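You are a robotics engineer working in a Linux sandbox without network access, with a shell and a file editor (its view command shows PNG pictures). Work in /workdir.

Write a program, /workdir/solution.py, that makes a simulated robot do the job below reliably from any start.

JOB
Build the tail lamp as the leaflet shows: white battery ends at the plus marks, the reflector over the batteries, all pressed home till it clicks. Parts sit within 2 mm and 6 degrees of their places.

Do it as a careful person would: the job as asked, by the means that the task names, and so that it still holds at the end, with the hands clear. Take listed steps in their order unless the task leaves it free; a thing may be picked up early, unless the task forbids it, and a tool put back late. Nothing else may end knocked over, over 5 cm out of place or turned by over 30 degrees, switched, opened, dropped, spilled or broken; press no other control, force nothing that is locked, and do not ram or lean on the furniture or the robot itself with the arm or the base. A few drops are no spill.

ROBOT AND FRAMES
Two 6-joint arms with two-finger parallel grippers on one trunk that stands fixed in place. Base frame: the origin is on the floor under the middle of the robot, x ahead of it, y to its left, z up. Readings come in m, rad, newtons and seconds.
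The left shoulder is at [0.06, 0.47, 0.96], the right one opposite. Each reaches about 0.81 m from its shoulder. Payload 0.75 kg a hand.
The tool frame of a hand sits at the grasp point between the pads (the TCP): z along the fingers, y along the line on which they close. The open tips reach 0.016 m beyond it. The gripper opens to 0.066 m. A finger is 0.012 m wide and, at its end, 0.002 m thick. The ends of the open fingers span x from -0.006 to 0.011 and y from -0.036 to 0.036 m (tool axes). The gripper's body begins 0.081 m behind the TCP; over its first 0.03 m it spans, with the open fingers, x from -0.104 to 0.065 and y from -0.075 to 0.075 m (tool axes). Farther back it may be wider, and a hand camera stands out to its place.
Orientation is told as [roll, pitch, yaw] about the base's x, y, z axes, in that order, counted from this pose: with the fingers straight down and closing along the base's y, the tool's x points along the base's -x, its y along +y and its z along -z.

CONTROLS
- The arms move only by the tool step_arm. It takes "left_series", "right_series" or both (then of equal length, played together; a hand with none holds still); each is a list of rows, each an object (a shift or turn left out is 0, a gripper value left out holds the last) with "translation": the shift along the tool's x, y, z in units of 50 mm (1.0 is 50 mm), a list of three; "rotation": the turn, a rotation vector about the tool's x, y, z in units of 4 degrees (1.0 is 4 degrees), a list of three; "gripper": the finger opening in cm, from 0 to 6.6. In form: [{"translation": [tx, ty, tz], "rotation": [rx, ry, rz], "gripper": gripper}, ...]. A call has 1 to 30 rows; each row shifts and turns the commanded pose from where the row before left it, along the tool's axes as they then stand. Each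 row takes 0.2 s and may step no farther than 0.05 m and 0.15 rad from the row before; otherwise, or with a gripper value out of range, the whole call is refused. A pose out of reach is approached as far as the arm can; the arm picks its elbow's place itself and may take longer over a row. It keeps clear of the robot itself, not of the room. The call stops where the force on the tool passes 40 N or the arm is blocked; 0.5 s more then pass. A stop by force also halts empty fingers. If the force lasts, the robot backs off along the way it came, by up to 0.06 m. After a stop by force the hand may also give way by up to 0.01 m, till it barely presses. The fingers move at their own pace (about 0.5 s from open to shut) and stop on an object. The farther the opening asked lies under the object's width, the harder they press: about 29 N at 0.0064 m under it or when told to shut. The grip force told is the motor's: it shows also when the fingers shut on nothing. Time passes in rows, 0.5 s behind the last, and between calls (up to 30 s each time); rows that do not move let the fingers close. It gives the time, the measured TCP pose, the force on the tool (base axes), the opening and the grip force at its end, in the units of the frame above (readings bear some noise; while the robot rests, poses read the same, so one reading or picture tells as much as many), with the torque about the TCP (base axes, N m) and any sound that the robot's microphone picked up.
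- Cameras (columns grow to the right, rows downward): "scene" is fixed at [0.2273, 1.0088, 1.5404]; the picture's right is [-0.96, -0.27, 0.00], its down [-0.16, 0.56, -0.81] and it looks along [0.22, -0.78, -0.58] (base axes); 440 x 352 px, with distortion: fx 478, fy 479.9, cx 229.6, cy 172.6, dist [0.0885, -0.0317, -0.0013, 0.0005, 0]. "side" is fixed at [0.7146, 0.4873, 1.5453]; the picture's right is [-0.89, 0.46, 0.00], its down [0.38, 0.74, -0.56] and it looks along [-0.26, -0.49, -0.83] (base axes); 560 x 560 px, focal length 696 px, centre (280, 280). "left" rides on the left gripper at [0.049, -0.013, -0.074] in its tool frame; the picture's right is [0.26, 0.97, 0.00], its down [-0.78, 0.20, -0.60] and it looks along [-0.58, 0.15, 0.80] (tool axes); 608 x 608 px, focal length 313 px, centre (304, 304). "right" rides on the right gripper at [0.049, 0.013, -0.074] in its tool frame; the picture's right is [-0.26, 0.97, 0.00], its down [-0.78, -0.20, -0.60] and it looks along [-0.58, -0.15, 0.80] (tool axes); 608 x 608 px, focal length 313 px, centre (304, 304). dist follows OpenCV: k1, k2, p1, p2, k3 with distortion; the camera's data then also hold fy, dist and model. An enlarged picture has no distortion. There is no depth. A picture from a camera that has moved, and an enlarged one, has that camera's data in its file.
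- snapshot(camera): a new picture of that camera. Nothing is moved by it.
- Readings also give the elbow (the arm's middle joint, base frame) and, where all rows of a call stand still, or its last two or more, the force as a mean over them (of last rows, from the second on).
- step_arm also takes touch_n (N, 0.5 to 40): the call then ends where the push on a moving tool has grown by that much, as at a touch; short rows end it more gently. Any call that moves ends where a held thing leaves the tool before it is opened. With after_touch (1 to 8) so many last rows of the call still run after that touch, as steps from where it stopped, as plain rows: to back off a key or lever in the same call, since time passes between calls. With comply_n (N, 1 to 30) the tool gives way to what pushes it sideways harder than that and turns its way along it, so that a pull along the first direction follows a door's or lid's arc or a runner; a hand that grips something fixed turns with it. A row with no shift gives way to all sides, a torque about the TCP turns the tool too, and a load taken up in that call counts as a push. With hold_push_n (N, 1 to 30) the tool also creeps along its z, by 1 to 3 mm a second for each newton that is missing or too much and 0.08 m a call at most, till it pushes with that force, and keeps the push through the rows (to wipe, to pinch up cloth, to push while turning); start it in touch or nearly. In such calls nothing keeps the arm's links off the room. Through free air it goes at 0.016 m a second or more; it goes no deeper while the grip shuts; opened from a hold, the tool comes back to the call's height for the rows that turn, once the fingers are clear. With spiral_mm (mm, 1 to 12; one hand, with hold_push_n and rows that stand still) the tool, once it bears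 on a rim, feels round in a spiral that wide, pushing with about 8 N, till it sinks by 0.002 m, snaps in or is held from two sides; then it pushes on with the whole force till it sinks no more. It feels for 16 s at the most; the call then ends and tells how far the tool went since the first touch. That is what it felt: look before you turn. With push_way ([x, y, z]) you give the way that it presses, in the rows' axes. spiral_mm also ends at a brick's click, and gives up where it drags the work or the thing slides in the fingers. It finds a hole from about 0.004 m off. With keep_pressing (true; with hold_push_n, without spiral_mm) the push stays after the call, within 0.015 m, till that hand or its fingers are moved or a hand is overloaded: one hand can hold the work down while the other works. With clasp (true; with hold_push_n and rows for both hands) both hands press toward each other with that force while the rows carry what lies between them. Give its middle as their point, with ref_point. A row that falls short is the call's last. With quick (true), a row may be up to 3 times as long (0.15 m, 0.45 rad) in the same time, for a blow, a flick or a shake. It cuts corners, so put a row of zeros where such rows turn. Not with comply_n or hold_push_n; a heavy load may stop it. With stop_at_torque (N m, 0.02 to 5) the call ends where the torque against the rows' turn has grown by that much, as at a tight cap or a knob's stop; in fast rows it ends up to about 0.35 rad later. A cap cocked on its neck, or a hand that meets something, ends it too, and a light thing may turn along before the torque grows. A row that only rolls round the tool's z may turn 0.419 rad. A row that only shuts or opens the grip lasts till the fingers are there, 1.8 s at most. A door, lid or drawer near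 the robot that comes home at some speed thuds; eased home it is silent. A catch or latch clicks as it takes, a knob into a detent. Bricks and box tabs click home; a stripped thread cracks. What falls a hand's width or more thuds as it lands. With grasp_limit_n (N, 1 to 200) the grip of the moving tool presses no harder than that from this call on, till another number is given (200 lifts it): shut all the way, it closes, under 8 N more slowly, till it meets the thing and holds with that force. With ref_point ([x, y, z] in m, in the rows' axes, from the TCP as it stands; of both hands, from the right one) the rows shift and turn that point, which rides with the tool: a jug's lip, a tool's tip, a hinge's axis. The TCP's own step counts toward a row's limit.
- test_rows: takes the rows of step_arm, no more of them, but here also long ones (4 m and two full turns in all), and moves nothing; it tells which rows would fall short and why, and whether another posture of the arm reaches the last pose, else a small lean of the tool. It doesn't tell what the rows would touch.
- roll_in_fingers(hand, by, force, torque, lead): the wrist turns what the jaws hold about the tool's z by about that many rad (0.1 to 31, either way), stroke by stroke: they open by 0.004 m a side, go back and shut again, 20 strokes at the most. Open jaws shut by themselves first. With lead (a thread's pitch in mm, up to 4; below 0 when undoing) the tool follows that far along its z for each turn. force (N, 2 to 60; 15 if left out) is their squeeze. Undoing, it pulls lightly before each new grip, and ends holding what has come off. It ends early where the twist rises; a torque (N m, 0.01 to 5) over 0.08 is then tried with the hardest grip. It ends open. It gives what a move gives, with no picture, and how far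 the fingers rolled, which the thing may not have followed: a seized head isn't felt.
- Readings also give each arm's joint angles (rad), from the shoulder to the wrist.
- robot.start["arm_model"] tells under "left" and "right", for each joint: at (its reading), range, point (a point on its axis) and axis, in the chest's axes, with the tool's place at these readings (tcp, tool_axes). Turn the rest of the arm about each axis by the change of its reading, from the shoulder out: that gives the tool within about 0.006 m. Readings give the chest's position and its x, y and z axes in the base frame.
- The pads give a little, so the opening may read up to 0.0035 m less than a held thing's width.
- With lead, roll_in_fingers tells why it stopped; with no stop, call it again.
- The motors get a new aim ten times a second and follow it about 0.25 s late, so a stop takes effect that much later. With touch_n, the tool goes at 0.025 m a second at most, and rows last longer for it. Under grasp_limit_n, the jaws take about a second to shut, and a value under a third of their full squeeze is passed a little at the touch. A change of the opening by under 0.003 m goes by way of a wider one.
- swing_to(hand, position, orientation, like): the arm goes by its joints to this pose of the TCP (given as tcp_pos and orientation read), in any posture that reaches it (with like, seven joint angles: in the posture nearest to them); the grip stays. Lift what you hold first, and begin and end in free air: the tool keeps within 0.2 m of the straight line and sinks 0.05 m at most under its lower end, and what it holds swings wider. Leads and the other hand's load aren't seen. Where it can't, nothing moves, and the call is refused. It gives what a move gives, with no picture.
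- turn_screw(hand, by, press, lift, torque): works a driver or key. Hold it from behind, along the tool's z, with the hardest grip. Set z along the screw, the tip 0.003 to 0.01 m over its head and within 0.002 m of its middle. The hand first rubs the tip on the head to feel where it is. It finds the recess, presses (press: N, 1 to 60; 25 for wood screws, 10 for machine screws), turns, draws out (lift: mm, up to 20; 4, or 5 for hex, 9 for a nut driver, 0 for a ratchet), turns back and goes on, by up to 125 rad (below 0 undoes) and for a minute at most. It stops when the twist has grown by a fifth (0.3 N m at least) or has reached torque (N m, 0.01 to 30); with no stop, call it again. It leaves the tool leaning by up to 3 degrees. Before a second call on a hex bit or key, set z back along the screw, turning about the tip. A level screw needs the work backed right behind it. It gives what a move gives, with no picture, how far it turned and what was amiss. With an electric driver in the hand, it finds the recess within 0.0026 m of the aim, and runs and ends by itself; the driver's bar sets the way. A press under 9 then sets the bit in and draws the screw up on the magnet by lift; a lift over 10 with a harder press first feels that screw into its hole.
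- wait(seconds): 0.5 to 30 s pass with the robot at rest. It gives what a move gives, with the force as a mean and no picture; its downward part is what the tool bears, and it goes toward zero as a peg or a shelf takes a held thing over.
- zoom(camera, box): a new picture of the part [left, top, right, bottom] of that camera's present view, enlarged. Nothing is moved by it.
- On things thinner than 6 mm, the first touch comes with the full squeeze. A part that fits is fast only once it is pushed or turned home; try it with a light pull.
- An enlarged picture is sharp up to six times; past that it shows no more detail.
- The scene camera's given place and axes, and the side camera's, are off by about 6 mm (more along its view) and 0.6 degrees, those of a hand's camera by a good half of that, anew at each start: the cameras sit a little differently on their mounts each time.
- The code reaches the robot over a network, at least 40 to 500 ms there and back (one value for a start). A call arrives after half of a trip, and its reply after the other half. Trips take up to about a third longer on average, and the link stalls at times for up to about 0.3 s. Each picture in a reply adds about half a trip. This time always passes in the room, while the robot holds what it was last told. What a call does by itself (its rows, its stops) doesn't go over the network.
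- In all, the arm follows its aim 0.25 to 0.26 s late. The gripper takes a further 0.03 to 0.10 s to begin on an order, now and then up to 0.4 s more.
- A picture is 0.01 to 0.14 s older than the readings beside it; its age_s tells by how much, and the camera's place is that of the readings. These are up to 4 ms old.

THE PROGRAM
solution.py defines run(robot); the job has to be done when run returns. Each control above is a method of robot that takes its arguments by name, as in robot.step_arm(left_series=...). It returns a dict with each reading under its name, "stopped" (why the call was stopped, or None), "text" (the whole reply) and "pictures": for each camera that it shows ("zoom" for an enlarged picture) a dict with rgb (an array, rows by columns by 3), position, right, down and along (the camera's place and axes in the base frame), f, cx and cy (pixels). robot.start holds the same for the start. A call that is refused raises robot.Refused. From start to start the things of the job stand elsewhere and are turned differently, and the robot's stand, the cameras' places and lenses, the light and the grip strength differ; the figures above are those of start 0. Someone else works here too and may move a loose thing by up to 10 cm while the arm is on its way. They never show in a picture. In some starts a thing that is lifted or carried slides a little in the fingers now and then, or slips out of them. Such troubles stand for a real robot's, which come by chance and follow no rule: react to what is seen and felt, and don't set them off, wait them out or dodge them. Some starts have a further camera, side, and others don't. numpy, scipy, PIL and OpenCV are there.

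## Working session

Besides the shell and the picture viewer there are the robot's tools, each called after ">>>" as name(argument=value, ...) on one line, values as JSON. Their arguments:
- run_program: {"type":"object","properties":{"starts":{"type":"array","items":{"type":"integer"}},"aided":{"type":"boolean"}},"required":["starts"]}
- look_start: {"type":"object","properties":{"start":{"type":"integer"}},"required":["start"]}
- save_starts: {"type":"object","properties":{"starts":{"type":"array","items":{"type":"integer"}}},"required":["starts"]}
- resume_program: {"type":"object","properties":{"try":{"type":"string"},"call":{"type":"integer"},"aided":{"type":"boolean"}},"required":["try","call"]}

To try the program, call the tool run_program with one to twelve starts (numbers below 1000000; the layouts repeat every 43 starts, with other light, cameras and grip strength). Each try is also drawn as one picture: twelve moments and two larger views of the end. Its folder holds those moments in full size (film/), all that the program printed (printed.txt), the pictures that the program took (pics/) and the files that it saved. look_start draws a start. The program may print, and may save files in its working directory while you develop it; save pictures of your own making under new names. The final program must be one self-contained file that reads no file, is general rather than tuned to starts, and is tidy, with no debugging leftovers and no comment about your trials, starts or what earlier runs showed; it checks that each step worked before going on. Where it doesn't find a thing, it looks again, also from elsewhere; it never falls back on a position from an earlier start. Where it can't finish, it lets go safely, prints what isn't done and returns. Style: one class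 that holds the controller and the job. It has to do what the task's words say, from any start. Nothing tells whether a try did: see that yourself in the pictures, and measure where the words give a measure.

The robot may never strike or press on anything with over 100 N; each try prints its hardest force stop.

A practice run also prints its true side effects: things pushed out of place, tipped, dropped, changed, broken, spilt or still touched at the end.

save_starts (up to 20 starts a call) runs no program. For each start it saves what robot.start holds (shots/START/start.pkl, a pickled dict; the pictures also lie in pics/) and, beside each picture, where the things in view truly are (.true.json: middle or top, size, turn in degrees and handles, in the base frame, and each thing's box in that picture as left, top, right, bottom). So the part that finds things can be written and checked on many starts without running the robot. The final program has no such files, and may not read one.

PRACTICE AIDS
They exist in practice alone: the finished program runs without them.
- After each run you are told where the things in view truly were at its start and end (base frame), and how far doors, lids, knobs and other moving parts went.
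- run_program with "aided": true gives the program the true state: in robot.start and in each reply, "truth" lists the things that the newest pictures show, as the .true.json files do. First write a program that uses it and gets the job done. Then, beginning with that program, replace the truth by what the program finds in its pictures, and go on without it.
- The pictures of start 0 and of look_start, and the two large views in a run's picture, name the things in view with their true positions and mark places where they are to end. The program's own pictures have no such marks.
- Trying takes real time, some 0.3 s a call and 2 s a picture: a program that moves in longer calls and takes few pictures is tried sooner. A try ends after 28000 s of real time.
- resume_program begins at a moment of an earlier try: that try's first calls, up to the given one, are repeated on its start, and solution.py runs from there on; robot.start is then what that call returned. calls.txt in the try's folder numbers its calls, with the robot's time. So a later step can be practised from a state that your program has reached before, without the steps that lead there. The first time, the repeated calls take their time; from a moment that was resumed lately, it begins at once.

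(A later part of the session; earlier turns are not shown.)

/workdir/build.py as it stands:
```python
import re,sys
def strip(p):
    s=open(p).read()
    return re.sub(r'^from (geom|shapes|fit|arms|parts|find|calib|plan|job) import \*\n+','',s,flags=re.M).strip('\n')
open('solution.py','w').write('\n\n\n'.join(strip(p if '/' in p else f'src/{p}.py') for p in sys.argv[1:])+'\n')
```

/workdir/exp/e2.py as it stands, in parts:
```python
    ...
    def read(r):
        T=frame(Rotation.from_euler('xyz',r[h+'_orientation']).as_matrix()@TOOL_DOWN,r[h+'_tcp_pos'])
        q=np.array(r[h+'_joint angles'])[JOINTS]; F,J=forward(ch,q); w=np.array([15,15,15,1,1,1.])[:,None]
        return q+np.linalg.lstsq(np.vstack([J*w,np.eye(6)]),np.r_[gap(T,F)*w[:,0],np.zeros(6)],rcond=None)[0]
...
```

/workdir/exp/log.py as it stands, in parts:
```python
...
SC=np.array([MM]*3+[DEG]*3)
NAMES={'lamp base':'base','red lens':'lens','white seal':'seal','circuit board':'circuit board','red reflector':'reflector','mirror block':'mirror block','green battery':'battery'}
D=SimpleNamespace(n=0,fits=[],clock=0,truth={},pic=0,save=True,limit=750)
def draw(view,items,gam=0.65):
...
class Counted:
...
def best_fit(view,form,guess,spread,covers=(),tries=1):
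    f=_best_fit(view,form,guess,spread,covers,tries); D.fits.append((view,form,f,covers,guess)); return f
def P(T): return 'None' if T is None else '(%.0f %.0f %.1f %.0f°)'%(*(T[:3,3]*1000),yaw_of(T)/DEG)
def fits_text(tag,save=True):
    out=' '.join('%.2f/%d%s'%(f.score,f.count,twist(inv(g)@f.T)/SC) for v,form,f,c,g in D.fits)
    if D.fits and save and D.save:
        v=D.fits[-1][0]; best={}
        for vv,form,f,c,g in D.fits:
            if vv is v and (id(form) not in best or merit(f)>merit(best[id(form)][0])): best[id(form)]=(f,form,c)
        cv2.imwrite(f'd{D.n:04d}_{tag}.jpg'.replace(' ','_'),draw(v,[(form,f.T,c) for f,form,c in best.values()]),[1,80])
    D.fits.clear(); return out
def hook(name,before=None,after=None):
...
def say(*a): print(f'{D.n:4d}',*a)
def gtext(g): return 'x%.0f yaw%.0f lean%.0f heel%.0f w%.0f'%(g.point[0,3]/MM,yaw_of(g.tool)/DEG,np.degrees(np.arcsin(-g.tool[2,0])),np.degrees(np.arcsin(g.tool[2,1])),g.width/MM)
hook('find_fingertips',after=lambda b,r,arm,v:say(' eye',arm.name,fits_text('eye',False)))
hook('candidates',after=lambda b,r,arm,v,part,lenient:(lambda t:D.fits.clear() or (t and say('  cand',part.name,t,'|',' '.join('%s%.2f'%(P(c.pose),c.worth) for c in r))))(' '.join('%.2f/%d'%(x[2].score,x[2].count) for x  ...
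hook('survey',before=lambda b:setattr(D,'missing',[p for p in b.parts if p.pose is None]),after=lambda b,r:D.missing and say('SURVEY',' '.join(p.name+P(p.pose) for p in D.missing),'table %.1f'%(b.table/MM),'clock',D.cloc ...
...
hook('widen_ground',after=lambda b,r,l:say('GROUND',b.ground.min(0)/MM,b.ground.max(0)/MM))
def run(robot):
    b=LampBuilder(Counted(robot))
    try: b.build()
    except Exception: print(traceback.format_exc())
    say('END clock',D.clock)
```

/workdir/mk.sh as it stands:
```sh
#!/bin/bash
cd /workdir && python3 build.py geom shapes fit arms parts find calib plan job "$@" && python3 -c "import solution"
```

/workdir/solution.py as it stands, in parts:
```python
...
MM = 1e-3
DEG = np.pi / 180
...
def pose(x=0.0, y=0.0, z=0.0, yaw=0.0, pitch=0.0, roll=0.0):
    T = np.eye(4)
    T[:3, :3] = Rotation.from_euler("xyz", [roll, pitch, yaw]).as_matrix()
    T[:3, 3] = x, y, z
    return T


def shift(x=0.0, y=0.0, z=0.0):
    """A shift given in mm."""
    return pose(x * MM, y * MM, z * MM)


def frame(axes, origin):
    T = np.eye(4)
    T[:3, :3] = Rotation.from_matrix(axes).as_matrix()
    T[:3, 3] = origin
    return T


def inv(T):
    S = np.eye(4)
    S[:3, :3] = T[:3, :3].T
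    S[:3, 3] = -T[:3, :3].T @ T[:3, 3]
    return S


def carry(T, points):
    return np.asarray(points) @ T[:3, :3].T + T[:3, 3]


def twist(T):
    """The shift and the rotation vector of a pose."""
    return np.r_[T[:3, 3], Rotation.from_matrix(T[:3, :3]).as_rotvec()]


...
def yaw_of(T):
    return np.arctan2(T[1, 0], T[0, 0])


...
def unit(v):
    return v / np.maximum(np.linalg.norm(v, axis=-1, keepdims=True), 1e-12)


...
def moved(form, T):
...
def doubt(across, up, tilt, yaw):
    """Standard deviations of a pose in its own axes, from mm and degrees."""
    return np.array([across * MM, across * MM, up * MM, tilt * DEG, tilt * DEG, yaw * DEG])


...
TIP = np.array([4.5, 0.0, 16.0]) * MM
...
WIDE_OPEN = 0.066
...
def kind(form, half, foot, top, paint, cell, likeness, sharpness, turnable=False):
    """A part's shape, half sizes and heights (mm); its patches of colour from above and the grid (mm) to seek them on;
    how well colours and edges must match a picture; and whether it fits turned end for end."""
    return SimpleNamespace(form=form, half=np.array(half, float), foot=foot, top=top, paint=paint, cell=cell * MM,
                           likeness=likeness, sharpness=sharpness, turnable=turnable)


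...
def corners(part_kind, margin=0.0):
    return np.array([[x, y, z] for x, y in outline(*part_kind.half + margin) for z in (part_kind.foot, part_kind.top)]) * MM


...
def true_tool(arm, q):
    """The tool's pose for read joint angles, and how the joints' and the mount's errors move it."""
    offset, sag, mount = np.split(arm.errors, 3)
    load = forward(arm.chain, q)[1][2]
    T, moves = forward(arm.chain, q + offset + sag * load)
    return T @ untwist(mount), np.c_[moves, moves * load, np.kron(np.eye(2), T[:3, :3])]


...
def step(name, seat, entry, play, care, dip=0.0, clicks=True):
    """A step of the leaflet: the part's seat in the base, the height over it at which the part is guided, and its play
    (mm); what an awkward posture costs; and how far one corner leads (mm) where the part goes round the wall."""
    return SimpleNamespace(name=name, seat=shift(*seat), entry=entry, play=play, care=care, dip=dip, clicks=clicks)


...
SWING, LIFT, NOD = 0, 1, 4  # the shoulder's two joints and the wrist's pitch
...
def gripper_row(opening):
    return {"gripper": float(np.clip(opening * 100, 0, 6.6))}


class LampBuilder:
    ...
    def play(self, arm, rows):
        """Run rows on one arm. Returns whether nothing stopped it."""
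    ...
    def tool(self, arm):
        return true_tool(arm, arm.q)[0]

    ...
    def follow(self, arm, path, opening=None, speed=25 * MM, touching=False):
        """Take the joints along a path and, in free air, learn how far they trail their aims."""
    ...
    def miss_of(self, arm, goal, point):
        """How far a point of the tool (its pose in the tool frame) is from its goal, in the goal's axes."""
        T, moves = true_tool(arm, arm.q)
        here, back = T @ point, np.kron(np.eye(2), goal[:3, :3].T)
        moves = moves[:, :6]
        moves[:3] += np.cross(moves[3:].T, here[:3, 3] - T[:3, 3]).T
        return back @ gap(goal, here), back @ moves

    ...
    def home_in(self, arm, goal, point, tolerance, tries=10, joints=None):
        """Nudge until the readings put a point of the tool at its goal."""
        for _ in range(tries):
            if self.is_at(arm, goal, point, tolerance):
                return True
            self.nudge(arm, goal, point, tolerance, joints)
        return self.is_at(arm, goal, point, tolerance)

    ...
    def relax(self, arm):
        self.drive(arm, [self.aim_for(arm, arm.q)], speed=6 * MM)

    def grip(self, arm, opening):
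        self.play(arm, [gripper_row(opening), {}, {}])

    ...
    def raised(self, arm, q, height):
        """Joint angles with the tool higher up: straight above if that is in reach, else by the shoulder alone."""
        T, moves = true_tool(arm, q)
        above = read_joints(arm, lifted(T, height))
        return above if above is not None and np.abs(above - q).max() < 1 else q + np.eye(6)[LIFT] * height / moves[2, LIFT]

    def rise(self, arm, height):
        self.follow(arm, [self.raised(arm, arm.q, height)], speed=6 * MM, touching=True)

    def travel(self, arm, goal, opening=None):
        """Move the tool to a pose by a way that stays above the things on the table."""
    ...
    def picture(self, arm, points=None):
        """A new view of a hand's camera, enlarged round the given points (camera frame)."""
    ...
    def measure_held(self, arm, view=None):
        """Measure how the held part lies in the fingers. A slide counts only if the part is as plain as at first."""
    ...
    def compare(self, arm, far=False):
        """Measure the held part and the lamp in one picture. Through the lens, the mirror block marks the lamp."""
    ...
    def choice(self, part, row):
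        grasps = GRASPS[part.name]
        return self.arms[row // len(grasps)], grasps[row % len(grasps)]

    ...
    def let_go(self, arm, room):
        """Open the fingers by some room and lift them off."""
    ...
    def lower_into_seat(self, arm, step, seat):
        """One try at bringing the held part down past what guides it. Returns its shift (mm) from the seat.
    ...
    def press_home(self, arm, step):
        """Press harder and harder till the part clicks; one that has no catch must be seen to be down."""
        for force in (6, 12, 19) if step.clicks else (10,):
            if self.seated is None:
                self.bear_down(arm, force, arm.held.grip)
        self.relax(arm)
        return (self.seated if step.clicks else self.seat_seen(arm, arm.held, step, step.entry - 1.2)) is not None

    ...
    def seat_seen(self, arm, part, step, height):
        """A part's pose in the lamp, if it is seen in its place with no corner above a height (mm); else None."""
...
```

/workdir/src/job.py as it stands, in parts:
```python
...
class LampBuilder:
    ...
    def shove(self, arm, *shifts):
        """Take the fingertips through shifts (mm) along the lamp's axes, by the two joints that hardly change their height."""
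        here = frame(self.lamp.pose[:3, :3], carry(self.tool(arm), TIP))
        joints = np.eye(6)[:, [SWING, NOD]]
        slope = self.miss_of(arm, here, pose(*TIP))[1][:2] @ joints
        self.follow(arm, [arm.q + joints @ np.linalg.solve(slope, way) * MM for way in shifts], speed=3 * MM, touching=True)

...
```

```bash
cd /workdir; python3 - <<'E'
p='exp/log.py'; s=open(p).read()
s=s.replace("for c in r))))","for c in r if r!='raised'))))")
s=s.replace("limit=750)","limit=750,raw=[],b=None)")
s=s.replace("""    b=LampBuilder(Counted(robot))
""","""    b=D.b=LampBuilder(Counted(robot))
""")
s=s.replace("""    say('END clock',D.clock)""","""    say('END clock',D.clock)
    pickle.dump((robot.start['arm_model'],D.raw),open('raw.pkl','wb'))""")
s=s.replace("def run(robot):","""hook('drive',before=lambda b,arm,*a,**k:setattr(D,'pre',(arm.aim.copy(),arm.q.copy())),after=lambda b,r,arm,aims,*a,**k:D.raw.append((D.n,arm.index,D.pre,np.array(aims),arm.q.copy(),arm.lag.copy(),D.reply[arm.name+'_force'],D.reply[arm.name+'_wrist_torque'])))
def run(robot):""")
open(p,'w').write(s)
E
cat > exp/ring.py <<'E'
_fit_in=LampBuilder.fit_in
def lie_of(self,arm,part,step,tag):
    lamp,camera,covers=self.lamp,self.camera(arm),self.covers(arm,False)
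    gl=inv(camera)@lamp.pose
    view=self.picture(arm,np.vstack([carry(gl,corners(lamp.kind,12)),carry(gl@step.seat,corners(part.kind,12))]))
    fit=best_fit(view,part.kind.form,inv(camera)@part.pose,doubt(5,2.5,3,2.5),covers,14)
    near=fit.T@inv(step.seat); flat=inv(gl)@near; gl=gl@pose(*flat[:2,3],0,yaw_of(flat))
    if part.name=='lens':
        body=best_fit(view,self.landmark,gl,doubt(3,.3,.1,1),covers+moved(part.kind.form,fit.T).solids[1:],10); ok=body.score>.2
    else:
        body=best_fit(view,lamp.kind.form,gl,doubt(3,1,.5,1.5),covers+moved(part.kind.form,fit.T).solids,10); ok=body.score>.28
    lamp.pose=camera@(body.T if ok else gl); part.pose=camera@fit.T; lamp.spot=part.spot=None
    rel=twist(inv(lamp.pose@step.seat)@part.pose)/SC
    tip=carry(inv(lamp.pose)@self.tool(arm),TIP)/MM
    sc='%.2f %.2f'%(fit.score,body.score); fits_text('lie_'+tag)
    say('  LIE',part.name,tag,rel,'tip',tip,sc,P(lamp.pose))
    return rel
def shove_log(self,arm,*shifts):
    a=carry(inv(self.lamp.pose)@self.tool(arm),TIP)/MM; self.shove(arm,*[np.array(s,float) for s in shifts])
    say('     shove',shifts,'tip moved',carry(inv(self.lamp.pose)@self.tool(arm),TIP)/MM-a,'F',np.array(D.reply[arm.name+'_force']))
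def fit_ring(self,arm,step):
    if not step.ring: return _fit_in(self,arm,step)
    part,lamp=arm.held,self.lamp; held=part.grasp
    rng=np.random.default_rng(int(D.clock*10))
    trials=4 if part.name=='lens' else 3
    for trial in range(trials):
        D.variant=getattr(D,'variant',rng.integers(3))+1; variant='FLQ'[D.variant%3]
        high=lambda:lamp.pose@step.seat@shift(z=step.entry+14)
        self.travel(arm,high()@inv(part.grip)); self.compare(arm,far=True)
        here=frame(lamp.pose[:3,:3],carry(self.tool(arm),TIP)); m=self.miss_of(arm,here,pose(*TIP))[1][:,[SWING,NOD]]; dz=m[2]@np.linalg.inv(m[:2])
        way=1 if dz[0]>-.1 else -1
        say(' TRIAL',part.name,variant,'dz',dz*10,'way',way,'nod dir',unit(m[:2,1]),gtext(held))
        self.home_in(arm,high(),part.grip,doubt(2.5,14,2,2),4)
        self.lower_into_seat(arm,step,step.seat@shift(-2.5 if way>0 else 1.7,rng.uniform(-1,1)))
        self.relax(arm); part.pose,arm.held=self.tool(arm)@part.grip,None
        self.grip(arm,64*MM)
        rel=lie_of(self,arm,part,step,'laid')
        def down(r): return r[2]+abs(r[3])*DEG*29+abs(r[4])*DEG*58<(3.0 if part.name=='lens' else 3.5) and r[2]<2.2
        for k in range(6):
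            if down(rel): break
            if part.name=='seal':
                tip=carry(inv(lamp.pose)@self.tool(arm),TIP)/MM
                if tip[2]>8:
                    self.follow(arm,[arm.q+(7-tip[2])*MM/true_tool(arm,arm.q)[1][2,LIFT]*np.eye(6)[LIFT]],speed=1.5*MM,touching=True)
            y0=-carry(inv(part.pose)@self.tool(arm),TIP)[1]/MM
            x0=held.point[0,3]/MM-carry(inv(part.pose)@self.tool(arm),TIP)[0]/MM
            if k==0 or k==3 or abs(rel[3])>1.2 or abs(rel[4])<0.6:
                s=rng.choice([-1,1]); w=np.sign(rel[4]) if k and abs(rel[4])>.6 else -way
                if variant=='Q': shove_log(self,arm,(x0+w*4,y0+s*3),(x0-w*1,y0+s*9),(x0+w*4,y0-s*1),(x0-w*3,y0-s*9),(x0,y0-s*3))
                else: shove_log(self,arm,(0,y0+s*9),(0,y0-s*9),(0,y0-s*3))
                rel=lie_of(self,arm,part,step,'swept')
            else:
                w=-np.sign(rel[4])
                if variant!='F': self.play(arm,[gripper_row(0)]+[{}]*5,grasp_limit_n=3)
                else: self.grip(arm,0)
                say('     pinch %.1f'%(arm.width/MM),D.reply[arm.name+'_grasp_force'])
                shove_log(self,arm,(w*7,0))
                self.play(arm,[gripper_row(64*MM),{},{}],grasp_limit_n=200)
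                part.pose=part.pose@shift(w*4)
                rel=lie_of(self,arm,part,step,'drawn'+('F' if variant=='F' else 'L'))
        say(' RESULT',part.name,variant,'down',down(rel),'steps',k)
        if part.name=='seal' and down(rel):
            self.rise(arm,22*MM); self.follow(arm,[self.raised(arm,arm.q,25*MM)],WIDE_OPEN)
            self.seated=self.seat_seen(arm,part,step,3.5); return
        self.grip(arm,0); part.grip=inv(self.tool(arm))@part.pose; arm.held=part; part.plainness=None; part.home=part.pose
        if trial>=trials-2 and down(rel):
            if self.press_home(arm,step): self.let_go(arm,6*MM); return
        self.rise(arm,22*MM); self.measure_held(arm)
    raise RuntimeError('ring trials ended')
LampBuilder.fit_in=fit_ring
E
./mk.sh exp/log.py exp/ring.py; python3 -m pyflakes solution.py 2>&1 | head
```

```text
python3.13: No module named pyflakes
```

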